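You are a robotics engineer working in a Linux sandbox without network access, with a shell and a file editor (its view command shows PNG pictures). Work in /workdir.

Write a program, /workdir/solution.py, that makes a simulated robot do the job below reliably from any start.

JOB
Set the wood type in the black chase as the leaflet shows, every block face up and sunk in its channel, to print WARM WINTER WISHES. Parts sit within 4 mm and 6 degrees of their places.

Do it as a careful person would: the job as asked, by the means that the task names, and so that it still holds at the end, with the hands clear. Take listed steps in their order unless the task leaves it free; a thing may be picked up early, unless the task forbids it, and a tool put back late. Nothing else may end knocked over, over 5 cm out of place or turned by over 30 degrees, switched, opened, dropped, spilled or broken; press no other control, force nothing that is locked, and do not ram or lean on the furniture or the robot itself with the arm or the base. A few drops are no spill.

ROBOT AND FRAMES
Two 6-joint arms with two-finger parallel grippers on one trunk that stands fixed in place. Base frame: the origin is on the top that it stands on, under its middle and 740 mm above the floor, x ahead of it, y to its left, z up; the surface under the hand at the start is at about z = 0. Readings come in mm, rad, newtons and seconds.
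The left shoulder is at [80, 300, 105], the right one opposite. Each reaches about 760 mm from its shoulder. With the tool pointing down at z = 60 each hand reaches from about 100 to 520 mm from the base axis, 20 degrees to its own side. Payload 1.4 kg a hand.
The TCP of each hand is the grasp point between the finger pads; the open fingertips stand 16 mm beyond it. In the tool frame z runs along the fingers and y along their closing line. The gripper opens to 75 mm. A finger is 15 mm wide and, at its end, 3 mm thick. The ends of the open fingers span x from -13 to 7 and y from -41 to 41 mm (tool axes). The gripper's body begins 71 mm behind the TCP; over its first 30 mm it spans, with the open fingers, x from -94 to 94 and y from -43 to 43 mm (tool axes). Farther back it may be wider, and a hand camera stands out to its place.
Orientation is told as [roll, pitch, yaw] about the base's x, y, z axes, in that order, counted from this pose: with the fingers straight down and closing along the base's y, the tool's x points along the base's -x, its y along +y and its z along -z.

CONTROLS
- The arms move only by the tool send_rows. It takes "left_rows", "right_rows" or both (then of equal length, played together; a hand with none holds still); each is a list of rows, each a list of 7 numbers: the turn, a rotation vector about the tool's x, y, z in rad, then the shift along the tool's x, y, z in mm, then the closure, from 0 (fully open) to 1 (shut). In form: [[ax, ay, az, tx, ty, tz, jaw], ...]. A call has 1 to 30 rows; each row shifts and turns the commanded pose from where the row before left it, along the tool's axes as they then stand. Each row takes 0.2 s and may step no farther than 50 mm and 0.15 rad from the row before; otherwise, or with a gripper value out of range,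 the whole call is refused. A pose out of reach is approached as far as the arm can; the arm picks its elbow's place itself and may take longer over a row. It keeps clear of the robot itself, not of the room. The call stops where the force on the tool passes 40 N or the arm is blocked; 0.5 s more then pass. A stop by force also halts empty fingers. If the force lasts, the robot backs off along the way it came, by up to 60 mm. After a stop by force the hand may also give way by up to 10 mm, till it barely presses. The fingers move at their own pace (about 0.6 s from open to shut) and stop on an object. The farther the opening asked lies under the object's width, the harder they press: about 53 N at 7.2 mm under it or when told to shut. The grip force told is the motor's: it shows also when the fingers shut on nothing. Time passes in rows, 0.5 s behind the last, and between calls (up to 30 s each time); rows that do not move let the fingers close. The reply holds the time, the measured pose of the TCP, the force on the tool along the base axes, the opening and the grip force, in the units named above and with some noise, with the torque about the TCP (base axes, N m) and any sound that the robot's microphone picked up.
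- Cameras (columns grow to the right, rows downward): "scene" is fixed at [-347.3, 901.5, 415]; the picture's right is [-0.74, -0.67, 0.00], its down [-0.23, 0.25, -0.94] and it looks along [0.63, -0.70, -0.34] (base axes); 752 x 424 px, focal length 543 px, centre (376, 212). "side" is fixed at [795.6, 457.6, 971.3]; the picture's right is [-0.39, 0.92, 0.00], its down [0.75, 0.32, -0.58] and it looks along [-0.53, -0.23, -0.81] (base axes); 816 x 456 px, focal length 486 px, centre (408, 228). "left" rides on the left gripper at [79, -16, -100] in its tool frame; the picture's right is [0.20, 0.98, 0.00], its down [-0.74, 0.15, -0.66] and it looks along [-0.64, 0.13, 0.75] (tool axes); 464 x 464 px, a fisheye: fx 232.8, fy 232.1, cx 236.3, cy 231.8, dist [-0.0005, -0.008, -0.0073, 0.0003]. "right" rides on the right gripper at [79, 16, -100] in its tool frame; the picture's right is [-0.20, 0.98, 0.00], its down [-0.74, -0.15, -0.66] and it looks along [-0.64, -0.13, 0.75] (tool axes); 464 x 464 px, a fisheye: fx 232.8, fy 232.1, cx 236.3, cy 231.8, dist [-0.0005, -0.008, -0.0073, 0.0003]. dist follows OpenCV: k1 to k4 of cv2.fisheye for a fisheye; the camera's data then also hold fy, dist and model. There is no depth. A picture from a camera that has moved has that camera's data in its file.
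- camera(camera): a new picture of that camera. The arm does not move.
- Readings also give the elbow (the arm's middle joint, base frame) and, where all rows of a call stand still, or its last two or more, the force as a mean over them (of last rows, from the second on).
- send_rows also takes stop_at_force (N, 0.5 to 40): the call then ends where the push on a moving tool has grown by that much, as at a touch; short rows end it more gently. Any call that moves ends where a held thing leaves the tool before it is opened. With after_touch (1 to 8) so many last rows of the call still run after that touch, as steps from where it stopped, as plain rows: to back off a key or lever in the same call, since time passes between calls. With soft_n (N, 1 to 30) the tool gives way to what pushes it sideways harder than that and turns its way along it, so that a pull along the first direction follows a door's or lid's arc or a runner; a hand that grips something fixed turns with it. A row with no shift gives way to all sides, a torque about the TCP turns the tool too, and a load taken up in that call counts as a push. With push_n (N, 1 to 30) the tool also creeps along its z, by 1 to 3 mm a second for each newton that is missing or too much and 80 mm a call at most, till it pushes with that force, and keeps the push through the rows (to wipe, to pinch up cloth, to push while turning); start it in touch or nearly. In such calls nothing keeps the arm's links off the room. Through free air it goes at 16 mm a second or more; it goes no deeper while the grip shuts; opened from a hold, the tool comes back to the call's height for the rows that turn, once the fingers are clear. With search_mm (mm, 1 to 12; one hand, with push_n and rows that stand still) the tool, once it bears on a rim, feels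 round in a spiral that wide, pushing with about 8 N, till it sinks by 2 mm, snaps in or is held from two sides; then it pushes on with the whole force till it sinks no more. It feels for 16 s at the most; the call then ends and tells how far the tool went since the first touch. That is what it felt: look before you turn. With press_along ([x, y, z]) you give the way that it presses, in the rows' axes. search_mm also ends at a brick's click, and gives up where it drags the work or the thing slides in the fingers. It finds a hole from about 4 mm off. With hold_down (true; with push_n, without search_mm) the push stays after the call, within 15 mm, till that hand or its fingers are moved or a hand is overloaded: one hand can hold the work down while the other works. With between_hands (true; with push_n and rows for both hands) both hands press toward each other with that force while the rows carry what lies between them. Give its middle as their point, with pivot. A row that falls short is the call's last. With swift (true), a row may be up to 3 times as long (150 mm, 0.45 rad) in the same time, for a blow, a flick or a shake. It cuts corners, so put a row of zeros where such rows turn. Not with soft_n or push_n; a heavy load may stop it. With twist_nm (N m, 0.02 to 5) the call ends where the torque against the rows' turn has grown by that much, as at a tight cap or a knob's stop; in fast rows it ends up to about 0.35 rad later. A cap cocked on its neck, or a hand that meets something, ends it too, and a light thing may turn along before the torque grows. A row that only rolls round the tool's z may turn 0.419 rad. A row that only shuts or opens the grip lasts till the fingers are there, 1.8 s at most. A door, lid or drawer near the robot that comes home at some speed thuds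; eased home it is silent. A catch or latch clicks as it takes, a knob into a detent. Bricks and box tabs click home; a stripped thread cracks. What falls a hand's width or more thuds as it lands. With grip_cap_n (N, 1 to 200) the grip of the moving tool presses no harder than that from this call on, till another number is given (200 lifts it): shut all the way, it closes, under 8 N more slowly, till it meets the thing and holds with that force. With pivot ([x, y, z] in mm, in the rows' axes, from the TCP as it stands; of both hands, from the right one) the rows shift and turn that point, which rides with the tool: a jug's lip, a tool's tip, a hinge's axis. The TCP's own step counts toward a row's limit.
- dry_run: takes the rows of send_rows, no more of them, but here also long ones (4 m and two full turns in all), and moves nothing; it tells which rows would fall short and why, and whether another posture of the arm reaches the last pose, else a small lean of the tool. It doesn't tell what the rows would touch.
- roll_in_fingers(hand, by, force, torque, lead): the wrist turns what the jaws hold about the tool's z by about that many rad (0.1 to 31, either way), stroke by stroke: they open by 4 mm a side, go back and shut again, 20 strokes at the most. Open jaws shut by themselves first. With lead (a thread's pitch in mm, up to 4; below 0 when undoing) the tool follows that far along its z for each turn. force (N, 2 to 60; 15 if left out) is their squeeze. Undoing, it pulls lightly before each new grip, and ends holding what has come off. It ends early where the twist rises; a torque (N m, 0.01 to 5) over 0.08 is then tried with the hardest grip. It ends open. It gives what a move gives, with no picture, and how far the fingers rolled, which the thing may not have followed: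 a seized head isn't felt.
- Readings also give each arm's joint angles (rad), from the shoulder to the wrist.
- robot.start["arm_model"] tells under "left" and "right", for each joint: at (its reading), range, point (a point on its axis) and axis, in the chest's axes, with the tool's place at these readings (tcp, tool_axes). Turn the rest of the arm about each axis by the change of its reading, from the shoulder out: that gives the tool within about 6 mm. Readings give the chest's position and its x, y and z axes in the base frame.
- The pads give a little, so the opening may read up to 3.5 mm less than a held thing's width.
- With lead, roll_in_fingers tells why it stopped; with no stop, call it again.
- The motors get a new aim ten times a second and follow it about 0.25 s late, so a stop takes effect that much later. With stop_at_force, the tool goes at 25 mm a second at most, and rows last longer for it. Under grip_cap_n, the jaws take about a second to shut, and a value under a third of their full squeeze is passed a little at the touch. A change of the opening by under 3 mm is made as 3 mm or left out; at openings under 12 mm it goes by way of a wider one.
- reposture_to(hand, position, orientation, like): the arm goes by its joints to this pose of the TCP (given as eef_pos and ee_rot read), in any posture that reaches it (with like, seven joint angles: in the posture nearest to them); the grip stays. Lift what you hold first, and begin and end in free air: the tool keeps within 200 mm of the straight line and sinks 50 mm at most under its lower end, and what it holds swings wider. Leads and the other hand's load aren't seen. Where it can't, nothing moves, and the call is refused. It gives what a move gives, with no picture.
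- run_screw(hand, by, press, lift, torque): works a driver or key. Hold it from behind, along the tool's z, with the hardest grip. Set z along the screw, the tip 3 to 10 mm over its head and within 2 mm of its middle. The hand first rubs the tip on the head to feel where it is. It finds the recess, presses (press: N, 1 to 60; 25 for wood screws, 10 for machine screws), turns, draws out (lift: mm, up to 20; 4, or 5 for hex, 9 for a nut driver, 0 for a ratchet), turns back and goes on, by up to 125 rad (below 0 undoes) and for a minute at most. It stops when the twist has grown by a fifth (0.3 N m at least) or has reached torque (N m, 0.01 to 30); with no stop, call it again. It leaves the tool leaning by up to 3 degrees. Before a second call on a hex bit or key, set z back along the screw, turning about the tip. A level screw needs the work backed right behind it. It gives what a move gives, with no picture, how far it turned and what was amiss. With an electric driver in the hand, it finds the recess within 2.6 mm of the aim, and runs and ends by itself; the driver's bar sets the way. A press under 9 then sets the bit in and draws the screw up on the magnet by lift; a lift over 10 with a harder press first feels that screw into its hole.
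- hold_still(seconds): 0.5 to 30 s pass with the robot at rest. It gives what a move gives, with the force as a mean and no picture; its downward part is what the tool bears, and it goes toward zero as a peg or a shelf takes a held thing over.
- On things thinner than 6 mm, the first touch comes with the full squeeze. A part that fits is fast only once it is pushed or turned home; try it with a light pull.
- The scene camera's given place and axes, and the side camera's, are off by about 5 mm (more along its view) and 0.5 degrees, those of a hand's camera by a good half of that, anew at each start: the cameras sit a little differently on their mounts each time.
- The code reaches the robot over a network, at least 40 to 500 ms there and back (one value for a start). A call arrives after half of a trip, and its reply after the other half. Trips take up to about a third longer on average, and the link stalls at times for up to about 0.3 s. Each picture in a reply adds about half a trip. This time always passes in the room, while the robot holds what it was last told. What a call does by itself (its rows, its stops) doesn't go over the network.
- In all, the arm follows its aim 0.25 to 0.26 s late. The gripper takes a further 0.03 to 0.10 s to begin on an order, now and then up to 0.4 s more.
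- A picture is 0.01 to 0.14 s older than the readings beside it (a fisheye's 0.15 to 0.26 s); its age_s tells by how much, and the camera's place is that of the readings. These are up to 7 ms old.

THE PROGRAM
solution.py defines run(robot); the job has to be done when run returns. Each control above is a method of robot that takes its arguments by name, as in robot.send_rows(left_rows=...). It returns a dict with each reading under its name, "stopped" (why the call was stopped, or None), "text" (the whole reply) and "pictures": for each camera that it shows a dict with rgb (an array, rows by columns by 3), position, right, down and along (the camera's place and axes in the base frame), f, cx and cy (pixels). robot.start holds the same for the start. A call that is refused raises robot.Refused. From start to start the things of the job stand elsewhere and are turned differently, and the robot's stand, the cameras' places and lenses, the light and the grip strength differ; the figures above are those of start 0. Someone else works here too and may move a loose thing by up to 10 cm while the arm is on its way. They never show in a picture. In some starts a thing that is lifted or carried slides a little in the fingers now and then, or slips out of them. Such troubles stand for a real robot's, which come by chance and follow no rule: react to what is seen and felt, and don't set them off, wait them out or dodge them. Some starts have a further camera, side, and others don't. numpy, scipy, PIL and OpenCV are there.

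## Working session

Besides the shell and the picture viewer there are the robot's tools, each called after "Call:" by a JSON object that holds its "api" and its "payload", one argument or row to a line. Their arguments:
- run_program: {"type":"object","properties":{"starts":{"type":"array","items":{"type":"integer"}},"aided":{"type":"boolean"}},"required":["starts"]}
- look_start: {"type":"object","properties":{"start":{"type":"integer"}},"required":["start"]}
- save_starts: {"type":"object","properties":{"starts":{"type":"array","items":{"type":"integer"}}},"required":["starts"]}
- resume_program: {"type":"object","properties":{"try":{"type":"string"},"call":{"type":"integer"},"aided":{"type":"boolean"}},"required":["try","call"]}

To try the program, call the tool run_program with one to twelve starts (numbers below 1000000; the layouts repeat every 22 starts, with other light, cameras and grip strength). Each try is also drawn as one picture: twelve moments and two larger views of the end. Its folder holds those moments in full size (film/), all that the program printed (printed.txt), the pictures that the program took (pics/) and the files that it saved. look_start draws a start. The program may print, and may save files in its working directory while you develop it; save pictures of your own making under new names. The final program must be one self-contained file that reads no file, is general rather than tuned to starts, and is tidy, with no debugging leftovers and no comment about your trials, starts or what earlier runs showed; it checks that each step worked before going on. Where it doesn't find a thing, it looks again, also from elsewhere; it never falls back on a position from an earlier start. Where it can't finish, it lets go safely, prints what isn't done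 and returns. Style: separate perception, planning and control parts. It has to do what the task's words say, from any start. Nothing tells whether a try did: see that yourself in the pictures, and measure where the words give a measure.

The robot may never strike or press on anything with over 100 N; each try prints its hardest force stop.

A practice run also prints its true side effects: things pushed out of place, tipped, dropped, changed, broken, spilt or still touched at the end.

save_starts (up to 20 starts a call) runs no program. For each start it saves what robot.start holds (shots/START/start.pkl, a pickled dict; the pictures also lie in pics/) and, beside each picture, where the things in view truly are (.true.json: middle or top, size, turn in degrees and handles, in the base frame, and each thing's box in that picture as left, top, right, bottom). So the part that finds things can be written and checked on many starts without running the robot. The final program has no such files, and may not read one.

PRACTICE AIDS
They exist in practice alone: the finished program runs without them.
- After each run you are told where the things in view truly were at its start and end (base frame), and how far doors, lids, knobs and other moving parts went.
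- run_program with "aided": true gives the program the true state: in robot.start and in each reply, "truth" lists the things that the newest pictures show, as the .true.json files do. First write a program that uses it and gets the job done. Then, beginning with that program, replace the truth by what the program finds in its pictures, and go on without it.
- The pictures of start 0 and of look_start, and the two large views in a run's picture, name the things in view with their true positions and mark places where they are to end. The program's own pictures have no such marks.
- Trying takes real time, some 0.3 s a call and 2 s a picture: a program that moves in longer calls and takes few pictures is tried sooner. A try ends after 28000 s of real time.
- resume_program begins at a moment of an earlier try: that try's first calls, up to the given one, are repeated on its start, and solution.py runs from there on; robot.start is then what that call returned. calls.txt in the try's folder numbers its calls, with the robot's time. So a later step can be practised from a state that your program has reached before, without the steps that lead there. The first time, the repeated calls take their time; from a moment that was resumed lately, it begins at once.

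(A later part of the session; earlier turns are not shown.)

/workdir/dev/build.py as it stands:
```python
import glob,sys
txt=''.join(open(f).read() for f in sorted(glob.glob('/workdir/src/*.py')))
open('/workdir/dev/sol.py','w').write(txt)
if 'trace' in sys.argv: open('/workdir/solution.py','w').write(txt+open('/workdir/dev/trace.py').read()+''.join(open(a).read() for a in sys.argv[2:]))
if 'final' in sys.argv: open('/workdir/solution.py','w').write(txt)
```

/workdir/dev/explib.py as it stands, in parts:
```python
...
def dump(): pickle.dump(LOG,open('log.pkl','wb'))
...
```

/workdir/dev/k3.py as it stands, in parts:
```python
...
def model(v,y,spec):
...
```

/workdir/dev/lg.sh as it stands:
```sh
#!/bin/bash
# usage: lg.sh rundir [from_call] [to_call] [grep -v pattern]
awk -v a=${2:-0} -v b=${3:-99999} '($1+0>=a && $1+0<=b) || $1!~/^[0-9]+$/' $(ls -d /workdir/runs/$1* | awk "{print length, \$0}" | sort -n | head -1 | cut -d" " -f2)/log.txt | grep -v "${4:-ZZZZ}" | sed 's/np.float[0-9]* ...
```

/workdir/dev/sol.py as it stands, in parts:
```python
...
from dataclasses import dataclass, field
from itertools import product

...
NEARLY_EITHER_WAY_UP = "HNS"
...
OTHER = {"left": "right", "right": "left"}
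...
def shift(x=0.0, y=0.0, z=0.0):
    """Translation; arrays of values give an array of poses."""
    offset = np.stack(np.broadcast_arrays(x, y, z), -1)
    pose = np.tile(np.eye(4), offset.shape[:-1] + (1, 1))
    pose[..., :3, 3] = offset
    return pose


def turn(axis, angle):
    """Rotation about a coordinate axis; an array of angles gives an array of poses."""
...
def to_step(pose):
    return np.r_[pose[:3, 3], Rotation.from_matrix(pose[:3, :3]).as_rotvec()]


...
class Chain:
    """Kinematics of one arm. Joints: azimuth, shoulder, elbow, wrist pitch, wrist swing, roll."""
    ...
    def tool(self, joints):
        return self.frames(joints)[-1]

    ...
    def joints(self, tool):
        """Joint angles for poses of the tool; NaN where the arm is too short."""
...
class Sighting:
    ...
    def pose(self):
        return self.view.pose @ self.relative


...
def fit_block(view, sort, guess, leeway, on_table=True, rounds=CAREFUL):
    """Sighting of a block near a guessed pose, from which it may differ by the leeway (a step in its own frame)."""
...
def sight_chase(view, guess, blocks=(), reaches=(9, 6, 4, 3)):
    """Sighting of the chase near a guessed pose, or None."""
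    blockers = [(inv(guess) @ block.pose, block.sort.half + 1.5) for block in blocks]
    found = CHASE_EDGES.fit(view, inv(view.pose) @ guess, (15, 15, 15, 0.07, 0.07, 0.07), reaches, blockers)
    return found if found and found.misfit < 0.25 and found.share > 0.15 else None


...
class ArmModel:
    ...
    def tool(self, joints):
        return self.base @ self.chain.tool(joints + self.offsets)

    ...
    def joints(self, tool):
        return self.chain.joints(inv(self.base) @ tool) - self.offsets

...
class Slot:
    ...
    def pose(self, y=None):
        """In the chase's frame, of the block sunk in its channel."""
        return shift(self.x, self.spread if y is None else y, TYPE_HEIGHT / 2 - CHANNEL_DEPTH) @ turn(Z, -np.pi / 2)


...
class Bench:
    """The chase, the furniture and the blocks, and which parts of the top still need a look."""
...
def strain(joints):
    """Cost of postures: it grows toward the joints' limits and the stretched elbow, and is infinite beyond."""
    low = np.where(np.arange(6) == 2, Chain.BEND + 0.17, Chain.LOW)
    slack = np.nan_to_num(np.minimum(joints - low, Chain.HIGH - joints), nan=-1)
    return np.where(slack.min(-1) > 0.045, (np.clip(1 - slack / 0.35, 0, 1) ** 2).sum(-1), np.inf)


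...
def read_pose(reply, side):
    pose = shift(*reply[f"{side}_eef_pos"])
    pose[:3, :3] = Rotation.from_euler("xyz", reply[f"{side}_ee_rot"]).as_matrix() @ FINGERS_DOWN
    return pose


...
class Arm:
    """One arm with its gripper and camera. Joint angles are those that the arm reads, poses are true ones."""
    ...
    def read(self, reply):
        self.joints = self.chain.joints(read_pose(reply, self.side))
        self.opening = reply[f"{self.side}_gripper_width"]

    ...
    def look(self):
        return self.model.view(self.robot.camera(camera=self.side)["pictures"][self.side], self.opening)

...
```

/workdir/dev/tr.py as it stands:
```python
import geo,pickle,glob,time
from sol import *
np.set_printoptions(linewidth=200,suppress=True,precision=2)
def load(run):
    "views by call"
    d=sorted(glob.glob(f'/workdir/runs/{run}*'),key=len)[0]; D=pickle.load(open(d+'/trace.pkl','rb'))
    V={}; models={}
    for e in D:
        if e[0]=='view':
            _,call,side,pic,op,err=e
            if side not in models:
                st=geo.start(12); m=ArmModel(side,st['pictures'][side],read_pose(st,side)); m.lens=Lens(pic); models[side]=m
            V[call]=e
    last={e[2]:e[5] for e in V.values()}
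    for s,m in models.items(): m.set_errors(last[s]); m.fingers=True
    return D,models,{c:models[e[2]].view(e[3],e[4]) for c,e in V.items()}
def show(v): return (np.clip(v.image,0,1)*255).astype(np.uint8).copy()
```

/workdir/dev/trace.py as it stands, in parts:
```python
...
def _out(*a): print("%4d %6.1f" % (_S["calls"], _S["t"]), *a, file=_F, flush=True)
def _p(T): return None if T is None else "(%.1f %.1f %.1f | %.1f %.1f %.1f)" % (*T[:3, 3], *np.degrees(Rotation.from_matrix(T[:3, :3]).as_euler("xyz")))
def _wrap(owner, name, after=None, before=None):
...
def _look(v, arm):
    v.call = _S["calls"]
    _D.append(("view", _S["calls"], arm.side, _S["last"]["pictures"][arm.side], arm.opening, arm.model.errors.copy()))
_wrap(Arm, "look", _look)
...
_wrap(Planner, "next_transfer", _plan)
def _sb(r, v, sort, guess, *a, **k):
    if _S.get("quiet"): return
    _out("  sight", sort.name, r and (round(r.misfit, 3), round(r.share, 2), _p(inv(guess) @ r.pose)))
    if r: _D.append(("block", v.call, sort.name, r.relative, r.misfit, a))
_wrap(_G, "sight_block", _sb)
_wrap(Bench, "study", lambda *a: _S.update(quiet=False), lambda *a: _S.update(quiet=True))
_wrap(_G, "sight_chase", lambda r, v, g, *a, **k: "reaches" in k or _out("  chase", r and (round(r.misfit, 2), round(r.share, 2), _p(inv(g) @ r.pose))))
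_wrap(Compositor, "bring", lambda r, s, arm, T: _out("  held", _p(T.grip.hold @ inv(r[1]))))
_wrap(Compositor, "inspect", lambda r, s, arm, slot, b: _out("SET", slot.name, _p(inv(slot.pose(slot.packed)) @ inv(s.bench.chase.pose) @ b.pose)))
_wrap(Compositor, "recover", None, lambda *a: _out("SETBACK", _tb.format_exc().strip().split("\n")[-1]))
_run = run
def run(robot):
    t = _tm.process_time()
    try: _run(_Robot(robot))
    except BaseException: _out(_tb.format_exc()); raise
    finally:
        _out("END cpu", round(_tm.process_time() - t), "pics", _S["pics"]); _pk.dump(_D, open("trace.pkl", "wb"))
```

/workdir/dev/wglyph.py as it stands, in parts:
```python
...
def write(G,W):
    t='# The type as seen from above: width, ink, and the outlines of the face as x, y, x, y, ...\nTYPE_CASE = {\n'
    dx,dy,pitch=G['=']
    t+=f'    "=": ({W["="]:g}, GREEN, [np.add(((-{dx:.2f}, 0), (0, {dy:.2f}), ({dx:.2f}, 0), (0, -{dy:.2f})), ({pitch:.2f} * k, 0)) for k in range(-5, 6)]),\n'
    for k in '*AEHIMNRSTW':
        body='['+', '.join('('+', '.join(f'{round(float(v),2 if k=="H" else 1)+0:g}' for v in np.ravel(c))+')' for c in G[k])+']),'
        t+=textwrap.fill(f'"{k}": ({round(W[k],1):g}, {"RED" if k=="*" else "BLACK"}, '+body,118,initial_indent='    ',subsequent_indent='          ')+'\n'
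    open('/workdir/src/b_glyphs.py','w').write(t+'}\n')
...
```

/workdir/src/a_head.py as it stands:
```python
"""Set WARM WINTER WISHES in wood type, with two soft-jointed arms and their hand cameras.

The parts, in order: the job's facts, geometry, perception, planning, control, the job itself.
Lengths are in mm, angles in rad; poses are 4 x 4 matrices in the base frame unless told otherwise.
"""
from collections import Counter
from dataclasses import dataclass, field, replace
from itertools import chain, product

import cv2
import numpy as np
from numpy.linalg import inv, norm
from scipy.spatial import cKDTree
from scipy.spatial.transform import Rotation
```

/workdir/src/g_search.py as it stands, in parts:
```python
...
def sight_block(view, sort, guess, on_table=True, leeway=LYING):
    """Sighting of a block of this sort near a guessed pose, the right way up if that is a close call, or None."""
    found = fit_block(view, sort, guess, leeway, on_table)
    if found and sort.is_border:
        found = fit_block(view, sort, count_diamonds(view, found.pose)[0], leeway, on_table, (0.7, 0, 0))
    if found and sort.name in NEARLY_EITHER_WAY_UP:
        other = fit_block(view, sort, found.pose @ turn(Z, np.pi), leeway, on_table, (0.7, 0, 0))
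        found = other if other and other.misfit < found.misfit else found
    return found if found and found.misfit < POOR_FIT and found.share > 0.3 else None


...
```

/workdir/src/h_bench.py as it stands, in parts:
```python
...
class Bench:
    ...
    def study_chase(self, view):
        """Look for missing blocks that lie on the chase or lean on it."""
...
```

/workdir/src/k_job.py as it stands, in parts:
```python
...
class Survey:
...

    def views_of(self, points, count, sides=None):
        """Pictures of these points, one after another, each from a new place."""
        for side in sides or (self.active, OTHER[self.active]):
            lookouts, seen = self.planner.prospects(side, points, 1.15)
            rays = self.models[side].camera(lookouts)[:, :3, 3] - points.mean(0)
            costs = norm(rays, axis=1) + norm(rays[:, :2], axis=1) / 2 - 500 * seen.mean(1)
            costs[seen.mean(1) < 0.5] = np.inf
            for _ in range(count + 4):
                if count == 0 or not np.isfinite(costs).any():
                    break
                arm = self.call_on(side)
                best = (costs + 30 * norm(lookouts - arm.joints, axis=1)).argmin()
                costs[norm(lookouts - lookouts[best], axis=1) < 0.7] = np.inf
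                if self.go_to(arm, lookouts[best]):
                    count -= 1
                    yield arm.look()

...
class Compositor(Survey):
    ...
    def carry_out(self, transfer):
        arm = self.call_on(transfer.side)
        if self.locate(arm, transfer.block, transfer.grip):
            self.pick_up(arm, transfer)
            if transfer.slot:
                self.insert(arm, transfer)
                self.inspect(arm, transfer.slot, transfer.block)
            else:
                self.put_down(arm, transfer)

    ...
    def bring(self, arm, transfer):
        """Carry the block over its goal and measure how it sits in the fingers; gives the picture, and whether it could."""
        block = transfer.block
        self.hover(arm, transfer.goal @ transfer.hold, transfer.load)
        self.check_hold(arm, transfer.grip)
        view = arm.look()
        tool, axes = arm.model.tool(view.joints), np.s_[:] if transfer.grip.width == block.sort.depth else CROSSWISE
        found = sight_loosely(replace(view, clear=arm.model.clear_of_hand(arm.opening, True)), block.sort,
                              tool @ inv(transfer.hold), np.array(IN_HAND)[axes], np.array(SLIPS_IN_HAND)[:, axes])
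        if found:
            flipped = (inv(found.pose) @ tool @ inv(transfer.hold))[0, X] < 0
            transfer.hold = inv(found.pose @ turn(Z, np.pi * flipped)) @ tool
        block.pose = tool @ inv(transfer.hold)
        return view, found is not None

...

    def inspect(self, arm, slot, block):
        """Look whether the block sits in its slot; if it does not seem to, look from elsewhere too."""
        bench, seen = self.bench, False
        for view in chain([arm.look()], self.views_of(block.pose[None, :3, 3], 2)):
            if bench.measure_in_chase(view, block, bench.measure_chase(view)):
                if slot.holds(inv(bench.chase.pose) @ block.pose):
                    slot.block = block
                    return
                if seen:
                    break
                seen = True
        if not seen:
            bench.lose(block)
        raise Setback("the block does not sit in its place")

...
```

```bash
cd /workdir && cat > dev/ed.py <<'E'
def sub(path,a,b):
    path=path if path.startswith('/') else '/workdir/src/'+path
    s=open(path).read(); assert s.count(a)==1,(path,s.count(a),a); open(path,'w').write(s.replace(a,b))
def between(path,a,b,new):
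    path='/workdir/src/'+path
    s=open(path).read(); i=s.index(a); j=s.index(b,i) if b else len(s); open(path,'w').write(s[:i]+new+s[j:])
E
cd dev; python3 - <<'E'
from ed import *
sub('a_head.py','from itertools import chain, product','from itertools import product')
sub('k_job.py','''    def views_of(self, points, count, sides=None):
        """Pictures of these points, one after another, each from a new place."""
''','''    def views_of(self, points, count, sides=None, from_here=False):
        """Pictures of these points, one after another, each from a new place."""
        if from_here:
            yield self.arms[self.active].look()
''')
sub('k_job.py','chain([arm.look()], self.views_of(block.pose[None, :3, 3], 2))','self.views_of(block.pose[None, :3, 3], 2, from_here=True)')
sub('k_job.py','self.inspect(arm, transfer.slot','self.inspect(transfer.slot')
sub('k_job.py','def inspect(self, arm, slot, block)','def inspect(self, slot, block)')
sub('k_job.py','''            flipped = (inv(found.pose) @ tool @ inv(transfer.hold))[0, X] < 0
            transfer.hold = inv(found.pose @ turn(Z, np.pi * flipped)) @ tool
''','''            transfer.hold = inv(found.pose) @ tool
''')
sub('g_search.py','''    if found and sort.name in NEARLY_EITHER_WAY_UP:
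        other = fit_block(view, sort, found.pose @ turn(Z, np.pi), leeway, on_table, (0.7, 0, 0))
        found = other if other and other.misfit < found.misfit else found''','''    if found and on_table and sort.name in NEARLY_EITHER_WAY_UP:
        other = fit_block(view, sort, found.pose @ turn(Z, np.pi), leeway, on_table, (0.7, 0, 0))
        found = other if other and other.misfit < 0.97 * found.misfit else found''')
s=open('trace.py').read()
s=s.replace('''arm.opening, arm.model.errors.copy()))''','''arm.opening, arm.model.errors.copy(), _S["last"].get("truth")))''')
s=s[:s.index('def _sb(')]+'''def _sb(r, v, sort, guess, *a, **k):
    if _S.get("quiet"): return
    _out("  sight", sort.name, r and (round(r.misfit, 3), round(r.share, 2), _p(inv(guess) @ r.pose)))
    _D.append(("block", v.call if hasattr(v, "call") else _S["calls"], sort.name, r and r.relative, r and r.misfit, a, inv(v.pose) @ guess))
_wrap(_G, "sight_block", _sb)
_wrap(Bench, "study", lambda *a: _S.update(quiet=False), lambda *a: _S.update(quiet=True))
def _sc(r, v, g, *a, **k):
    if "reaches" in k: return
    _out("  chase", r and (round(r.misfit, 2), round(r.share, 2), _p(inv(g) @ r.pose)))
    _D.append(("chase", v.call, r and r.relative, inv(v.pose) @ g, [(b.sort.name, inv(v.pose) @ b.pose) for b in (a[0] if a else [])]))
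_wrap(_G, "sight_chase", _sc)
_wrap(Compositor, "bring", lambda r, s, arm, T: _out("  held", T.block.sort.name, r[1], _p(_S["hold"] @ inv(T.hold)), "nominal", _p(T.grip.hold @ inv(T.hold))), lambda s, arm, T: _S.update(hold=T.hold))
_wrap(Compositor, "inspect", lambda r, s, slot, b: _out("SET", slot.name, _p(inv(slot.pose(slot.packed)) @ inv(s.bench.chase.pose) @ b.pose)))
_wrap(Compositor, "justify", None, lambda *a: _out("JUSTIFY"))
def _proof(r, s):
    _out("PROOF", r)
    for slot in s.bench.slots: _out("  form", slot.name, slot.block and _p(inv(slot.pose()) @ inv(s.bench.chase.pose) @ slot.block.pose))
_wrap(Compositor, "proof", _proof, lambda *a: _out("PROOFING"))
_wrap(Survey, "search_again", None, lambda *a: _out("SEARCH AGAIN"))
_wrap(Compositor, "recover", None, lambda *a: _out("SETBACK", _tb.format_exc().strip().split("\\n")[-1]))
'''+s[s.index('_run = run'):]
open('trace.py','w').write(s)
s=open('tr.py').read().replace("_,call,side,pic,op,err=e","_,call,side,pic,op,err=e[:6]"); open('tr.py','w').write(s)
E
echo "Compositor.TRIES=6" > x1.py; python3 build.py trace x1.py; cat > r6.py <<'E'
from tr import *
import sol
D,M,V=load('010_start7'); v=V[126]
cp=shift(339,210,15.7)@turn(Z,-.037)
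b=Bench(sight_chase(V[96],cp,reaches=(14,12,9,6,4,3))); 
for c in (120,96):
  v=V[c]; b.blocks=[]; t=time.time(); b.study_chase(v); print(c,time.time()-t,[(k.sort.name,to_step(inv(b.chase.pose)@k.pose)) for k in b.blocks])
E
python3 r6.py
```

```text
120 17.97940731048584 [('I', array([113.12, -85.73,  -1.79,   0.42,   0.33,   2.9 ]))]
96 22.369895696640015 []
```

Call:
{"api": "run_program", "payload": {
  "starts": [22,23,25,26,30,32],
  "aided": true
}}

```text
start 22: the program ran to its end; ended at 444 s after 190 calls; force stops 0; side effects: none; picture: runs/011_start22/film.png
truly, at the start (base frame, mm): diamond border block middle [473.0, 450.0, 12.0], turned 95.0 degrees; diamond border block middle [554.0, -57.0, 12.0], turned -165.0 degrees; star block middle [79.0, 70.0, 12.0], turned 171.0 degrees; letter w block middle [216.0, -87.0, 12.0], turned 107.0 degrees; letter a block middle [159.0, -198.0, 12.0], turned 152.0 degrees; letter r block middle [353.0, 381.0, 12.0], turned -140.0 degrees; letter m block middle [155.0, 391.0, 12.0], turned 106.0 degrees; star block middle [301.0, 32.0, 12.0], turned 167.0 degrees; letter w block middle [437.0, 632.0, 12.0], turned 71.0 degrees; letter i block middle [156.0, 11.0, 12.0], turned 41.0 degrees; letter n block middle [404.0, -95.0, 12.0], turned -114.0 degrees; letter t block middle [134.0, -107.0, 12.0], turned 67.0 degrees; letter e block middle [262.0, 366.0, 12.0], turned -81.0 degrees; letter r block middle [299.0, 481.0, 12.0], turned 14.0 degrees; letter w block middle [188.0, 458.0, 12.0], turned 35.0 degrees; letter i block middle [269.0, 635.0, 12.0], turned 7.0 degrees
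truly, at the end (base frame, mm): diamond border block middle [438.0, 219.0, 15.0], turned -90.0 degrees; diamond border block middle [233.0, 220.0, 15.0], turned -90.0 degrees; star block middle [79.0, 70.0, 12.0], turned 171.0 degrees; letter w block middle [216.0, -87.0, 12.0], turned 107.0 degrees; letter a block middle [391.0, 205.0, 15.0], turned -90.0 degrees; letter r block middle [391.0, 235.0, 15.0], turned -90.0 degrees; letter m block middle [390.0, 271.0, 15.0], turned -90.0 degrees; star block middle [390.0, 135.0, 15.0], turned 90.0 degrees; letter w block middle [437.0, 632.0, 12.0], turned 71.0 degrees; letter i block middle [156.0, 11.0, 12.0], turned 41.0 degrees; letter n block middle [404.0, -95.0, 12.0], turned -114.0 degrees; letter t block middle [134.0, -107.0, 12.0], turned 67.0 degrees; letter e block middle [262.0, 366.0, 12.0], turned -81.0 degrees; letter r block middle [299.0, 481.0, 12.0], turned 14.0 degrees; letter w block middle [390.0, 168.0, 15.0], turned -90.0 degrees; letter i block middle [269.0, 635.0, 12.0], turned 7.0 degrees
* of *WARM*: the left arm stopped short: out of reach; trying again
While clearing the hand: the left arm cannot go there
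While clearing the hand: the left arm cannot go there
While clearing the hand: the left arm cannot go there
While clearing the hand: the left arm cannot go there
Not done: the hand cannot be cleared. Still open: * of *WARM*, W of WINTER, I of WINTER, N of WINTER, T of WINTER, E of WINTER, R of WINTER, W of WISHES, I of WISHES, S of WISHES, H of WISHES, E of WISHES, S of WISHES.

start 23: the program ran to its end; ended at 916 s after 460 calls; force stops 0; side effects: none; picture: runs/011_start23/film.png
truly, at the start (base frame, mm): diamond border block middle [543.0, 380.0, 12.0], turned 179.0 degrees; diamond border block middle [399.0, -280.0, 12.0], turned -57.0 degrees; star block middle [298.0, -277.0, 12.0], turned 35.0 degrees; letter w block middle [355.0, -65.0, 12.0], turned 114.0 degrees; letter a block middle [233.0, -182.0, 12.0], turned 38.0 degrees; letter r block middle [284.0, 448.0, 12.0], turned 153.0 degrees; letter m block middle [203.0, 404.0, 12.0], turned 4.0 degrees; star block middle [451.0, -107.0, 12.0], turned -67.0 degrees; letter w block middle [347.0, 360.0, 12.0], turned -98.0 degrees; letter i block middle [108.0, -167.0, 12.0], turned -178.0 degrees; letter n block middle [34.0, -109.0, 12.0], turned -107.0 degrees; letter t block middle [447.0, -32.0, 12.0], turned -148.0 degrees; letter e block middle [429.0, 333.0, 12.0], turned -61.0 degrees; letter r block middle [319.0, 506.0, 12.0], turned 116.0 degrees; letter w block middle [477.0, 474.0, 12.0], turned -73.0 degrees; letter i block middle [398.0, 489.0, 12.0], turned 57.0 degrees
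truly, at the end (base frame, mm): diamond border block middle [234.0, 120.0, 15.0], turned 90.0 degrees; diamond border block middle [438.0, 120.0, 15.0], turned 90.0 degrees; star block middle [390.0, 35.0, 15.0], turned 90.0 degrees; letter w block middle [280.0, 59.0, 15.0], turned -90.0 degrees; letter a block middle [390.0, 105.0, 15.0], turned -90.0 degrees; letter r block middle [390.0, 137.0, 15.0], turned -91.0 degrees; letter m block middle [391.0, 173.0, 15.0], turned -91.0 degrees; star block middle [391.0, 205.0, 15.0], turned 89.0 degrees; letter w block middle [391.0, 68.0, 15.0], turned -90.0 degrees; letter i block middle [108.0, -167.0, 12.0], turned -178.0 degrees; letter n block middle [336.0, 106.0, 15.0], turned -90.0 degrees; letter t block middle [336.0, 141.0, 15.0], turned -90.0 degrees; letter e block middle [335.0, 168.0, 15.0], turned -90.0 degrees; letter r block middle [335.0, 196.0, 15.0], turned -90.0 degrees; letter w block middle [334.0, 51.0, 15.0], turned -90.0 degrees; letter i block middle [335.0, 81.0, 15.0], turned 90.0 degrees
I of WINTER: the block does not sit in its place; trying again
I of WISHES: the left arm stopped short: out of reach; trying again
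I of WISHES: the right arm stopped short: out of reach; trying again
I of WISHES: the left arm stopped short: out of reach; trying again
I of WISHES: the left arm stopped short: out of reach; trying again
While clearing the hand: the left arm cannot go there
While clearing the hand: the left arm cannot go there
While clearing the hand: the left arm cannot go there
While clearing the hand: the left arm cannot go there
Not done: the hand cannot be cleared. Still open: I of WISHES, S of WISHES, H of WISHES, E of WISHES, S of WISHES.

start 25: the program ran to its end; ended at 659 s after 247 calls; force stops 0; side effects: type sort is still touched; picture: runs/011_start25/film.png
truly, at the start (base frame, mm): diamond border block middle [408.0, 126.0, 12.0], turned -4.0 degrees; diamond border block middle [520.0, -508.0, 12.0], turned 105.0 degrees; star block middle [67.0, -443.0, 12.0], turned 20.0 degrees; letter w block middle [272.0, -385.0, 12.0], turned 116.0 degrees; letter a block middle [164.0, -376.0, 12.0], turned 120.0 degrees; letter r block middle [157.0, -120.0, 12.0], turned -126.0 degrees; letter m block middle [219.0, 67.0, 12.0], turned 127.0 degrees; star block middle [332.0, -517.0, 12.0], turned -122.0 degrees; letter w block middle [186.0, 145.0, 12.0], turned 5.0 degrees; letter i block middle [351.0, -361.0, 12.0], turned 115.0 degrees; letter n block middle [143.0, -267.0, 12.0], turned 163.0 degrees; letter t block middle [303.0, -450.0, 12.0], turned -125.0 degrees; letter e block middle [195.0, 219.0, 12.0], turned -81.0 degrees; letter r block middle [223.0, -15.0, 12.0], turned -70.0 degrees; letter w block middle [461.0, 29.0, 12.0], turned -175.0 degrees; letter i block middle [85.0, -70.0, 12.0], turned 170.0 degrees
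truly, at the end (base frame, mm): diamond border block middle [233.0, -181.0, 15.0], turned -90.0 degrees; diamond border block middle [437.0, -180.0, 15.0], turned -90.0 degrees; star block middle [321.0, -18.0, 53.0], turned -65.0 degrees; letter w block middle [391.0, -232.0, 15.0], turned -90.0 degrees; letter a block middle [390.0, -195.0, 15.0], turned -90.0 degrees; letter r block middle [390.0, -165.0, 15.0], turned -90.0 degrees; letter m block middle [391.0, -129.0, 15.0], turned -90.0 degrees; star block middle [390.0, -265.0, 15.0], turned -90.0 degrees; letter w block middle [186.0, 145.0, 12.0], turned 5.0 degrees; letter i block middle [351.0, -361.0, 12.0], turned 115.0 degrees; letter n block middle [143.0, -267.0, 12.0], turned 163.0 degrees; letter t block middle [303.0, -450.0, 12.0], turned -125.0 degrees; letter e block middle [195.0, 219.0, 12.0], turned -81.0 degrees; letter r block middle [223.0, -15.0, 12.0], turned -70.0 degrees; letter w block middle [461.0, 29.0, 12.0], turned -175.0 degrees; letter i block middle [85.0, -70.0, 12.0], turned 170.0 degrees
far border: the fingers did not get down beside the block; trying again
* of *WARM*: the right arm stopped short: out of reach; trying again
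* of *WARM*: the right arm stopped short: out of reach; trying again
* of *WARM*: the block does not go in; trying again
While clearing the hand: the right arm stopped short: out of reach
While clearing the hand: the right arm stopped short: out of reach
While clearing the hand: the right arm stopped short: out of reach
While clearing the hand: the right arm stopped short: out of reach
Not done: the hand cannot be cleared. Still open: * of *WARM*, W of WINTER, I of WINTER, N of WINTER, T of WINTER, E of WINTER, R of WINTER, W of WISHES, I of WISHES, S of WISHES, H of WISHES, E of WISHES, S of WISHES.

start 26: the program ran to its end; ended at 1346 s after 678 calls; force stops 0; side effects: pens leaflet was pushed out of place; picture: runs/011_start26/film.png
truly, at the start (base frame, mm): diamond border block middle [487.0, 363.0, 12.0], turned 2.0 degrees; diamond border block middle [370.0, -323.0, 12.0], turned -18.0 degrees; star block middle [291.0, -198.0, 12.0], turned 81.0 degrees; letter w block middle [301.0, -405.0, 12.0], turned -108.0 degrees; letter a block middle [172.0, -188.0, 12.0], turned 17.0 degrees; letter r block middle [441.0, 273.0, 12.0], turned -83.0 degrees; letter m block middle [280.0, 456.0, 12.0], turned 30.0 degrees; star block middle [441.0, -186.0, 12.0], turned -62.0 degrees; letter w block middle [374.0, 448.0, 12.0], turned -107.0 degrees; letter n block middle [374.0, -224.0, 12.0], turned 61.0 degrees; letter t block middle [159.0, -280.0, 12.0], turned -29.0 degrees; letter e block middle [440.0, 213.0, 12.0], turned -157.0 degrees; letter r block middle [574.0, 300.0, 12.0], turned -14.0 degrees; letter w block middle [331.0, 263.0, 12.0], turned -136.0 degrees; letter i block middle [281.0, 199.0, 12.0], turned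 -28.0 degrees; letter s block middle [231.0, 243.0, 12.0], turned 31.0 degrees
truly, at the end (base frame, mm): diamond border block middle [437.0, 19.0, 15.0], turned -90.0 degrees; diamond border block middle [233.0, 19.0, 15.0], turned 90.0 degrees; star block middle [391.0, -65.0, 15.0], turned 90.0 degrees; letter w block middle [390.0, -32.0, 15.0], turned -90.0 degrees; letter a block middle [390.0, 5.0, 15.0], turned -90.0 degrees; letter r block middle [390.0, 37.0, 15.0], turned -91.0 degrees; letter m block middle [391.0, 73.0, 15.0], turned -91.0 degrees; star block middle [390.0, 105.0, 15.0], turned -91.0 degrees; letter w block middle [280.0, -42.0, 15.0], turned -90.0 degrees; letter i block middle [280.0, -12.0, 15.0], turned -90.0 degrees; letter n block middle [335.0, 6.0, 15.0], turned -90.0 degrees; letter t block middle [335.0, 41.0, 15.0], turned -91.0 degrees; letter e block middle [279.0, 66.0, 15.0], turned -91.0 degrees; letter r block middle [334.0, 96.0, 15.0], turned -91.0 degrees; letter w block middle [335.0, -49.0, 15.0], turned -90.0 degrees; letter i block middle [335.0, -19.0, 15.0], turned -90.0 degrees
M of *WARM*: the fingers did not get down beside the block; trying again
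E of WINTER: the block in the fingers cannot be made out; trying again
The form is set.

start 30: the program ran to its end; ended at 763 s after 317 calls; force stops 0; side effects: none; picture: runs/011_start30/film.png
truly, at the start (base frame, mm): diamond border block middle [446.0, 99.0, 12.0], turned -85.0 degrees; diamond border block middle [497.0, -523.0, 12.0], turned -162.0 degrees; star block middle [166.0, -271.0, 12.0], turned -49.0 degrees; letter w block middle [82.0, -421.0, 12.0], turned -170.0 degrees; letter a block middle [199.0, -457.0, 12.0], turned 156.0 degrees; letter r block middle [266.0, -11.0, 12.0], turned -15.0 degrees; letter m block middle [532.0, 95.0, 12.0], turned 29.0 degrees; star block middle [269.0, -598.0, 12.0], turned -51.0 degrees; letter w block middle [331.0, 48.0, 12.0], turned -114.0 degrees; letter i block middle [201.0, -346.0, 12.0], turned -26.0 degrees; letter n block middle [312.0, -460.0, 12.0], turned 32.0 degrees; letter t block middle [429.0, -432.0, 12.0], turned 163.0 degrees; letter e block middle [213.0, 59.0, 12.0], turned 15.0 degrees; letter r block middle [262.0, 165.0, 12.0], turned 116.0 degrees; letter w block middle [81.0, -163.0, 12.0], turned 116.0 degrees; letter i block middle [82.0, -106.0, 12.0], turned -104.0 degrees
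truly, at the end (base frame, mm): diamond border block middle [233.0, -181.0, 15.0], turned -90.0 degrees; diamond border block middle [437.0, -181.0, 15.0], turned -90.0 degrees; star block middle [391.0, -98.0, 15.0], turned 90.0 degrees; letter w block middle [82.0, -421.0, 12.0], turned -170.0 degrees; letter a block middle [390.0, -195.0, 15.0], turned -90.0 degrees; letter r block middle [390.0, -165.0, 15.0], turned -90.0 degrees; letter m block middle [390.0, -130.0, 15.0], turned -90.0 degrees; star block middle [390.0, -265.0, 15.0], turned 90.0 degrees; letter w block middle [390.0, -232.0, 15.0], turned -90.0 degrees; letter i block middle [201.0, -346.0, 12.0], turned -26.0 degrees; letter n block middle [312.0, -460.0, 12.0], turned 32.0 degrees; letter t block middle [429.0, -432.0, 12.0], turned 163.0 degrees; letter e block middle [213.0, 59.0, 12.0], turned 15.0 degrees; letter r block middle [262.0, 165.0, 12.0], turned 116.0 degrees; letter w block middle [308.0, -364.0, 12.0], turned -20.0 degrees; letter i block middle [82.0, -106.0, 12.0], turned -104.0 degrees
* of *WARM*: the block does not go in; trying again
Spacing the line: the fingers did not get down beside the block; trying again
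Spacing the line: the fingers did not get down beside the block; trying again
Spacing the line: the fingers did not get down beside the block; trying again
W of WINTER: the right arm stopped short: out of reach; trying again
W of WINTER: the right arm stopped short: out of reach; trying again
W of WINTER: the right arm stopped short: out of reach; trying again
W of WINTER: the right arm stopped short: out of reach; trying again
Not done: the W of WINTER could not be set. Still open: W of WINTER, I of WINTER, N of WINTER, T of WINTER, E of WINTER, R of WINTER, W of WISHES, I of WISHES, S of WISHES, H of WISHES, E of WISHES, S of WISHES.

start 32: the program ran to its end; ended at 1223 s after 604 calls; force stops 0; side effects: none; picture: runs/011_start32/film.png
truly, at the start (base frame, mm): diamond border block middle [452.0, 372.0, 12.0], turned 74.0 degrees; diamond border block middle [431.0, -282.0, 12.0], turned -95.0 degrees; star block middle [275.0, -149.0, 12.0], turned -99.0 degrees; letter w block middle [201.0, -303.0, 12.0], turned 38.0 degrees; letter a block middle [521.0, -266.0, 12.0], turned -47.0 degrees; letter r block middle [338.0, 289.0, 12.0], turned 136.0 degrees; letter m block middle [57.0, 114.0, 12.0], turned 62.0 degrees; star block middle [335.0, -271.0, 12.0], turned -82.0 degrees; letter w block middle [548.0, 319.0, 12.0], turned -113.0 degrees; letter i block middle [275.0, -268.0, 12.0], turned -114.0 degrees; letter n block middle [434.0, -444.0, 12.0], turned -23.0 degrees; letter t block middle [83.0, -10.0, 12.0], turned 180.0 degrees; letter e block middle [132.0, 187.0, 12.0], turned -90.0 degrees; letter r block middle [181.0, 402.0, 12.0], turned -116.0 degrees; letter w block middle [322.0, 193.0, 12.0],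 turned 139.0 degrees; letter i block middle [346.0, 422.0, 12.0], turned 153.0 degrees
truly, at the end (base frame, mm): diamond border block middle [437.0, 19.0, 15.0], turned -90.0 degrees; diamond border block middle [233.0, 19.0, 15.0], turned 90.0 degrees; star block middle [390.0, -65.0, 15.0], turned -90.0 degrees; letter w block middle [390.0, -32.0, 15.0], turned -90.0 degrees; letter a block middle [390.0, 5.0, 15.0], turned -90.0 degrees; letter r block middle [390.0, 38.0, 15.0], turned -90.0 degrees; letter m block middle [391.0, 73.0, 15.0], turned -90.0 degrees; star block middle [391.0, 105.0, 15.0], turned -90.0 degrees; letter w block middle [548.0, 319.0, 12.0], turned -113.0 degrees; letter i block middle [276.0, -153.0, 12.0], turned 179.0 degrees; letter n block middle [359.0, -169.0, 12.0], turned -76.0 degrees; letter t block middle [83.0, -10.0, 12.0], turned 180.0 degrees; letter e block middle [132.0, 187.0, 12.0], turned -90.0 degrees; letter r block middle [181.0, 402.0, 12.0], turned -116.0 degrees; letter w block middle [335.0, -49.0, 15.0], turned -90.0 degrees; letter i block middle [346.0, 422.0, 12.0], turned 153.0 degrees
Spacing the line: the fingers did not get down beside the block; trying again
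I of WINTER: the block does not go in; trying again
I of WINTER: the block does not sit in its place; trying again
I of WINTER: the fingers did not get down beside the block; trying again
I of WINTER: the fingers did not get down beside the block; trying again
N of WINTER: the block does not go in; trying again
N of WINTER: the block does not go in; trying again
N of WINTER: the block does not go in; trying again
Not done: the N of WINTER could not be set. Still open: N of WINTER, T of WINTER, E of WINTER, R of WINTER, W of WISHES, I of WISHES, S of WISHES, H of WISHES, E of WISHES, S of WISHES.
```

```bash
cd /workdir/dev; for r in 011_start22 011_start23 011_start25 011_start30; do echo == $r; grep -n "STOP" ../runs/$r/log.txt | head -3 | cut -c1-420; done; W=230 ./lg.sh 011_start22 180 190 "study"
```

```text
== 011_start22
271: 181  433.2 STOP None time_s: 433.2 left_eef_pos: [59.2, 42.7, 62.5] left_ee_rot: [-0.112, -0.018, -0.153] left_force: [2.0, -3.4, 1.0] left_ft_torque: [0.05, 0.0, -0.03] left_gripper_width: 51.9 left_gripper_force: 0.0 left_joint angles: [1.4, -0.086, 0.0, 2.161, 0.955, 1.552, 1.244] left_elbow: [59.9, 303.1, 367.9] lef
== 011_start23
629: 436  876.2 STOP None time_s: 876.2 left_eef_pos: [110.7, -170.0, 67.1] left_ee_rot: [-0.045, 0.016, -0.014] left_force: [-1.1, 6.3, -0.9] left_ft_torque: [-0.05, -0.04, -0.05] left_gripper_width: 75.0 left_gripper_force: 0.1 left_joint angles: [1.363, 0.859, 0.0, 0.836, 1.407, 1.545, 1.351] left_elbow: [105.0, 85.0, 277
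639: 443  890.1 STOP None time_s: 890.1 left_eef_pos: [205.8, 356.1, 85.3] left_ee_rot: [0.007, 0.007, -0.396] left_force: [2.4, -1.2, 1.4] left_ft_torque: [-0.02, 0.03, 0.06] left_gripper_width: 75.0 left_gripper_force: 0.1 left_joint angles: [-0.199, -0.305, 0.0, 2.241, 1.208, 1.581, -0.595] left_elbow: [1.9, 288.2, 356.8]
646: 448  901.9 STOP None time_s: 901.9 left_eef_pos: [114.4, -172.0, 64.6] left_ee_rot: [-0.047, 0.152, 0.011] left_force: [-0.1, 2.9, -0.2] left_ft_torque: [0.02, -0.04, -0.04] left_gripper_width: 75.0 left_gripper_force: 0.1 left_joint angles: [1.311, 0.908, 0.0, 0.789, 1.436, 1.412, 1.326] left_elbow: [119.0, 79.1, 267.0
== 011_start25
290: 199  564.0 STOP None time_s: 564.0 left_eef_pos: [172.9, 193.6, 84.9] left_ee_rot: [-0.002, 0.007, 0.0] left_force: [0.7, -0.9, 0.9] left_ft_torque: [-0.1, -0.03, -0.01] left_gripper_width: 74.8 left_gripper_force: 0.1 left_joint angles: [0.592, -0.307, 0.0, 2.244, 1.208, 1.566, 0.592] left_elbow: [10.0, 333.0, 357.1] r
296: 202  571.8 STOP None time_s: 571.8 left_eef_pos: [172.9, 193.8, 84.9] left_ee_rot: [-0.002, 0.007, 0.0] left_force: [1.3, -1.5, 0.8] left_ft_torque: [-0.06, 0.0, 0.02] left_gripper_width: 74.8 left_gripper_force: 0.1 left_joint angles: [0.592, -0.307, 0.0, 2.244, 1.208, 1.566, 0.592] left_elbow: [10.0, 333.0, 357.1] rig
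340: 238  646.2 STOP None time_s: 646.2 left_eef_pos: [172.4, 194.9, 84.7] left_ee_rot: [0.002, 0.007, 0.0] left_force: [1.1, -0.5, 0.2] left_ft_torque: [0.0, -0.03, 0.04] left_gripper_width: 74.8 left_gripper_force: 0.0 left_joint angles: [0.59, -0.309, 0.0, 2.246, 1.21, 1.569, 0.59] left_elbow: [10.1, 334.0, 356.8] right_e
== 011_start30
397: 282  687.5 STOP None time_s: 687.5 left_eef_pos: [198.1, 235.1, 84.4] left_ee_rot: [0.0, 0.005, -1.189] left_force: [0.2, -0.4, -0.5] left_ft_torque: [-0.04, 0.0, 0.0] left_gripper_width: 74.9 left_gripper_force: 0.0 left_joint angles: [0.604, -0.314, 0.0, 2.251, 1.211, 1.573, -0.586] left_elbow: [9.1, 334.9, 355.9] rig
403: 285  692.5 STOP None time_s: 692.5 left_eef_pos: [198.1, 235.1, 84.5] left_ee_rot: [0.0, 0.005, -1.189] left_force: [0.0, 0.2, 0.7] left_ft_torque: [-0.01, -0.01, -0.04] left_gripper_width: 74.9 left_gripper_force: 0.0 left_joint angles: [0.604, -0.314, 0.0, 2.251, 1.211, 1.574, -0.586] left_elbow: [9.1, 334.9, 355.9] r
412: 291  704.8 STOP None time_s: 704.8 left_eef_pos: [198.0, 235.1, 84.5] left_ee_rot: [0.0, 0.007, -1.188] left_force: [-0.4, 0.6, 0.4] left_ft_torque: [-0.03, -0.01, 0.01] left_gripper_width: 74.9 left_gripper_force: 0.0 left_joint angles: [0.604, -0.314, 0.0, 2.251, 1.211, 1.574, -0.586] left_elbow: [9.1, 334.9, 355.9] r
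 180 432.1 open 52.0 51.9
 181 433.2 STOP None time_s: 433.2 left_eef_pos: [59.2, 42.7, 62.5] left_ee_rot: [-0.112, -0.018, -0.153] left_force: [2.0, -3.4, 1.0] left_ft_torque: [0.05, 0.0, -0.03] left_gripper_width: 51.9 left_gripper_force: 0.0 left_joint 
 181 433.2 SETBACK <run_path>.Setback: the left arm stopped short: out of reach
 182 434.5 mv l 2 [72. 71. 57.] err [0. 0. 0.] [0 0 0 0 0 0] F [1.5, -3.2, 1.2] w 51.9 T
 183 436.1 mv l 2 [72. 71. 57.] err [-0.1 0.1 -0.1] [0 0 0 0 0 2] F [-0.2, -1.8, 0.5] w 51.9 T
 184 437.6 mv l 2 [72. 71. 57.] err [0. 0. 0.] [0 0 0 0 0 0] F [1.3, -2.4, 0.9] w 51.9 T
 185 439.2 mv l 2 [72. 71. 57.] err [-0.1 0.1 -0. ] [0 0 0 0 0 0] F [0.4, -2.6, 1.4] w 51.9 T
 186 443.5 mv l 14 [188. 361. 88.] err [0.1 2.2 0.3] [12 11 -7 4 0 15] F [2.8, -1.1, -0.2] w 51.9 
 186 443.5 END cpu 63 pics 39
```

```bash
cd /workdir/runs; sed -n '179,184p' 011_start22/calls.txt | cut -c1-400; cd ../dev;  W=230 ./lg.sh 011_start22 174 180 "study"; for a in "23 434 437" "23 441 443" "23 446 448" "25 197 199" "25 235 238" "30 279 282"; do set -- $a; echo == $a; W=200 ./lg.sh 011_start$1 $2 $3 "study\|STOP"; done; grep STOP ../runs/011_start23/log.txt | cut -c1-250 | tail -3
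```

```text
179 430.4 s camera
180 432.1 s send_rows
181 433.2 s send_rows
182 434.5 s send_rows
183 436.1 s send_rows
184 437.6 s send_rows
 174 422.4 open 46.0 46.2
 175 424.0 mv l 4 [375. 284. 57.] err [0.1 1. 0.1] [ 3 -1 0 1 0 2] F [-1.7, -1.1, -2.7] w 46.2 T
 176 425.3 open 75.0 75.0
 177 425.3 chase ((0.13), (0.34), '(-0.3 0.9 1.4 | -0.5 -0.1 0.2)')
 177 425.3 sight M ((0.12), (0.97), '(0.8 -0.5 -1.2 | -0.2 -1.5 -0.0)')
 177 425.3 SET M of *WARM* (-0.0 -0.5 -1.2 | -0.2 -1.5 -0.0)
 177 425.3 PLAN * of *WARM* ('left', 'set', (1.2), '(72.3 71.3 11.5 | 0.0 0.0 -7.2)', '->', '(374.9 319.1 15.2 | 0.0 0.0 -87.9)', 'grip', '(1.0 0.0 15.0 | 180.0 0.0 180.0)')
 177 425.3 open 75.0 75.0
 178 430.1 mv l 15 [73. 69. 58.] err [-0.1 -2.1 1.9] [ -3 7 -15 8 1 2] F [1.6, -3.5, 0.2] w 75.0 
 179 430.1 sight * ((0.088), (1.0), '(-1.6 -0.8 -0.4 | 0.3 -1.8 0.2)')
 180 432.1 open 52.0 51.9
== 23 434 437
 434 866.4 chase None
 434 866.4 search_chase None
 434 866.4 sight W ((0.106), (0.98), '(0.0 1.2 2.1 | 0.1 1.7 0.5)')
 434 866.4 SET W of WISHES (-0.2 1.2 2.1 | 0.1 1.7 0.5)
 434 866.4 PLAN I of WISHES ('left', 'set', (0.6), '(105.5 -169.5 11.5 | 0.0 0.0 1.9)', '->', '(276.5 88.3 15.2 | 0.0 0.0 -89.8)', 'grip', '(1.0 0.0 15.0 | 180.0 0.0 180.0)')
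 435 871.8 mv r 16 [ 205. -358. 88.] err [ 1.3 -1. 0.2] [-1 7 -5 -1 -2 -6] F [3.1, 0.6, 1.3] w 74.8 
 435 871.8 open 75.0 75.0
 436 876.2 SETBACK <run_path>.Setback: the left arm stopped short: out of reach
 437 877.5 mv l 2 [ 115. -162. 63.] err [-0.1 -0. -0. ] [0 0 0 0 0 0] F [-1.0, 6.4, -1.4] w 75.0 T
== 23 441 443
 441 887.0 sight I ((0.103), (1.0), '(0.5 0.1 1.4 | 1.3 -3.9 1.4)')
 442 888.6 open 52.0 51.9
 443 890.1 SETBACK <run_path>.Setback: the right arm stopped short: out of reach
== 23 446 448
 446 893.9 open 75.0 74.8
 446 893.9 PLAN I of WISHES ('left', 'set', (2.0), '(106.0 -169.5 12.9 | 0.0 0.0 3.3)', '->', '(276.5 88.3 15.2 | 0.0 0.0 -89.8)', 'grip', '(2.6 0.0 15.0 | 180.0 -8.6 180.0)')
 447 897.4 mv r 11 [ 203. -357. 89.] err [-0.5 -0.8 0.8] [-6 -3 -1 3 1 -6] F [1.7, 1.3, 0.4] w 74.8 
 447 897.4 open 75.0 75.0
 448 901.9 SETBACK <run_path>.Setback: the left arm stopped short: out of reach
== 25 197 199
 197 554.3 chase ((0.0), (0.35), '(-1.1 1.1 1.6 | -0.1 0.2 0.2)')
 197 554.3 sight M ((0.11), (0.98), '(0.7 0.4 -0.5 | -0.3 0.4 0.4)')
 197 554.3 SET M of *WARM* (-2.3 0.4 -0.5 | -0.3 0.4 0.4)
 197 554.3 PLAN * of *WARM* ('right', 'set', (0.0), '(59.0 -444.8 11.5 | 0.0 0.0 -160.0)', '->', '(380.8 -94.4 15.2 | 0.0 0.0 90.8)', 'grip', '(1.0 0.0 15.0 | 180.0 0.0 180.0)')
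 197 554.3 open 75.0 74.8
 199 564.0 SETBACK <run_path>.Setback: the right arm stopped short: out of reach
== 25 235 238
 235 640.8 mv r 4 [339. -82. 52.] err [-19.2 -5.6 -15.1] [ 1 -31 98 -37 63 3] F [0.2, 0.4, -1.6] w 32.8 T
 235 640.8 SETBACK <run_path>.Setback: the block does not go in
 236 642.4 mv r 3 [329. -90. 59.] err [-10. -7.7 -7.5] [ 0 -26 70 -25 13 1] F [3.3, 4.4, -0.5] w 32.8 T
== 30 279 282
 279 681.8 mv r 4 [ 394. -163. 57.] err [-0.7 0.9 -0.1] [-2 -3 3 -2 10 -1] F [0.4, -0.2, -2.7] w 51.8 T
 281 684.4 open 75.0 74.9
 281 684.4 PLAN W of WINTER ('right', 'set', (2.5), '(85.3 -162.2 11.5 | 0.0 0.0 116.2)', '->', '(339.9 -247.0 15.2 | 0.0 0.0 -89.4)', 'grip', '(2.6 0.0 15.0 | 180.0 -8.6 180.0)')
 281 684.4 open 75.0 74.9
 282 687.5 SETBACK <run_path>.Setback: the right arm stopped short: out of reach
 443  890.1 STOP None time_s: 890.1 left_eef_pos: [205.8, 356.1, 85.3] left_ee_rot: [0.007, 0.007, -0.396] left_force: [2.4, -1.2, 1.4] left_ft_torque: [-0.02, 0.03, 0.06] left_gripper_width: 75.0 left_gripper_force: 0.1 left_joint angles: [-0.199, -
 448  901.9 STOP None time_s: 901.9 left_eef_pos: [114.4, -172.0, 64.6] left_ee_rot: [-0.047, 0.152, 0.011] left_force: [-0.1, 2.9, -0.2] left_ft_torque: [0.02, -0.04, -0.04] left_gripper_width: 75.0 left_gripper_force: 0.1 left_joint angles: [1.311,
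 451  905.3 STOP None time_s: 905.3 left_eef_pos: [109.4, -173.3, 60.7] left_ee_rot: [-0.033, 0.073, 0.019] left_force: [1.6, -5.5, -0.4] left_ft_torque: [0.03, 0.09, -0.01] left_gripper_width: 75.0 left_gripper_force: 0.2 left_joint angles: [1.349, 
```

```bash
cd /workdir/dev; cp ../solution.py ../dev/last_solution.py; cat > x2.py <<'E'
def run(robot):
    arm = Arm(robot, "left")
    T0 = read_pose(robot.start, "left")
    def rows(poses):
        out=[]; a=T0
        for b in poses:
            out.append([*np.roll(to_step(inv(a) @ b), 3).tolist(), 0.3]); a=b
        return out
    r = robot.dry_run(left_rows=rows([shift(z=-4*k)@T0 for k in range(1,10)]))
    print({k:v for k,v in r.items() if k!="pictures"})
    r = robot.dry_run(left_rows=rows([shift(x=-8*k)@T0 for k in list(range(-5,10))+list(range(10,-5,-1))]))
    print(r["text"])
    r = robot.send_rows(left_rows=rows([shift(z=-9*k)@T0 for k in range(1,4)]))
    print(r["text"])
E
cat sol.py x2.py > ../solution.py
```

```text
(no output)
```

Call:
{"api": "resume_program", "payload": {
  "try": "011_start22",
  "call": 180,
  "aided": true
}}

```text
start 22: the program crashed; ended at 432 s after 0 calls; force stops 0; side effects: none; picture: runs/012_start22/film.png
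truly, at the start (base frame, mm): diamond border block middle [473.0, 450.0, 12.0], turned 95.0 degrees; diamond border block middle [554.0, -57.0, 12.0], turned -165.0 degrees; star block middle [79.0, 70.0, 12.0], turned 171.0 degrees; letter w block middle [216.0, -87.0, 12.0], turned 107.0 degrees; letter a block middle [159.0, -198.0, 12.0], turned 152.0 degrees; letter r block middle [353.0, 381.0, 12.0], turned -140.0 degrees; letter m block middle [155.0, 391.0, 12.0], turned 106.0 degrees; star block middle [301.0, 32.0, 12.0], turned 167.0 degrees; letter w block middle [437.0, 632.0, 12.0], turned 71.0 degrees; letter i block middle [156.0, 11.0, 12.0], turned 41.0 degrees; letter n block middle [404.0, -95.0, 12.0], turned -114.0 degrees; letter t block middle [134.0, -107.0, 12.0], turned 67.0 degrees; letter e block middle [262.0, 366.0, 12.0], turned -81.0 degrees; letter r block middle [299.0, 481.0, 12.0], turned 14.0 degrees; letter w block middle [188.0, 458.0, 12.0], turned 35.0 degrees; letter i block middle [269.0, 635.0, 12.0], turned 7.0 degrees
truly, at the end (base frame, mm): diamond border block middle [438.0, 219.0, 15.0], turned -90.0 degrees; diamond border block middle [233.0, 220.0, 15.0], turned -90.0 degrees; star block middle [79.0, 70.0, 12.0], turned 171.0 degrees; letter w block middle [216.0, -87.0, 12.0], turned 107.0 degrees; letter a block middle [391.0, 205.0, 15.0], turned -90.0 degrees; letter r block middle [391.0, 235.0, 15.0], turned -90.0 degrees; letter m block middle [390.0, 271.0, 15.0], turned -90.0 degrees; star block middle [390.0, 135.0, 15.0], turned 90.0 degrees; letter w block middle [437.0, 632.0, 12.0], turned 71.0 degrees; letter i block middle [156.0, 11.0, 12.0], turned 41.0 degrees; letter n block middle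 [404.0, -95.0, 12.0], turned -114.0 degrees; letter t block middle [134.0, -107.0, 12.0], turned 67.0 degrees; letter e block middle [262.0, 366.0, 12.0], turned -81.0 degrees; letter r block middle [299.0, 481.0, 12.0], turned 14.0 degrees; letter w block middle [390.0, 168.0, 15.0], turned -90.0 degrees; letter i block middle [269.0, 635.0, 12.0], turned 7.0 degrees
Traceback (most recent call last):
  File "solution.py", line 2104, in run
    arm = Arm(robot, "left")
  File "solution.py", line 1579, in __init__
    self.model = ArmModel(side, robot.start["pictures"][side], read_pose(robot.start, side))
                                ~~~~~~~~~~~~~~~~~~~~~~~^^^^^^
KeyError: 'left'
```

```bash
cd /workdir/dev; cat > x2.py <<'E'
import pickle
def run(robot):
    rng=np.random.default_rng(0); out=[]
    J={s:Chain(1 if s=="left" else -1).joints(read_pose(robot.start,s)) for s in OTHER}
    for n in range(700):
        side=("left","right")[n%2]; ch=Chain(1 if side=="left" else -1)
        while True:
            kind=n//2%4
            if kind==0: p=np.r_[rng.uniform(20,170),rng.uniform(-150,150)]
            elif kind==1: a=rng.uniform(-2,2); p=ch.root[:2]+rng.uniform(80,210)*np.array([np.cos(a),np.sin(a)])
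            elif kind==2: p=np.r_[rng.uniform(20,250),-ch.side*rng.uniform(50,250)]
            else: p=np.r_[rng.uniform(200,480),-ch.side*rng.uniform(50,260)]
            T=shift(*p,rng.uniform(22,90))@turn(Z,rng.uniform(-np.pi,np.pi))@turn(X,rng.choice([0,0,.2,-.2]))@turn(Y,np.pi+rng.choice([0,0,0,.15,-.15,.33,-.33,.5,-.5]))
            q=ch.joints(T)
            if np.isfinite(strain(q)): break
        path=J[side]+(q-J[side])*(1-np.linspace(1,0,31)**1.8)[:,None]
        P=ch.tool(path); jaw=float(rng.choice([0,.3,.6]))
        rows=[[*np.roll(to_step(inv(a)@b),3).tolist(),jaw] for a,b in zip(P,P[1:])]
        try: r=robot.dry_run(**{side+"_rows":rows}); t=r["text"]
        except robot.Refused as e: r={}; t="REFUSED "+str(e)
        out.append((side,path,jaw,t))
        if n<1: print({k:v for k,v in r.items()})
    pickle.dump((J,out),open("dry.pkl","wb"))
E
cat sol.py x2.py > ../solution.py
```

```text
(no output)
```

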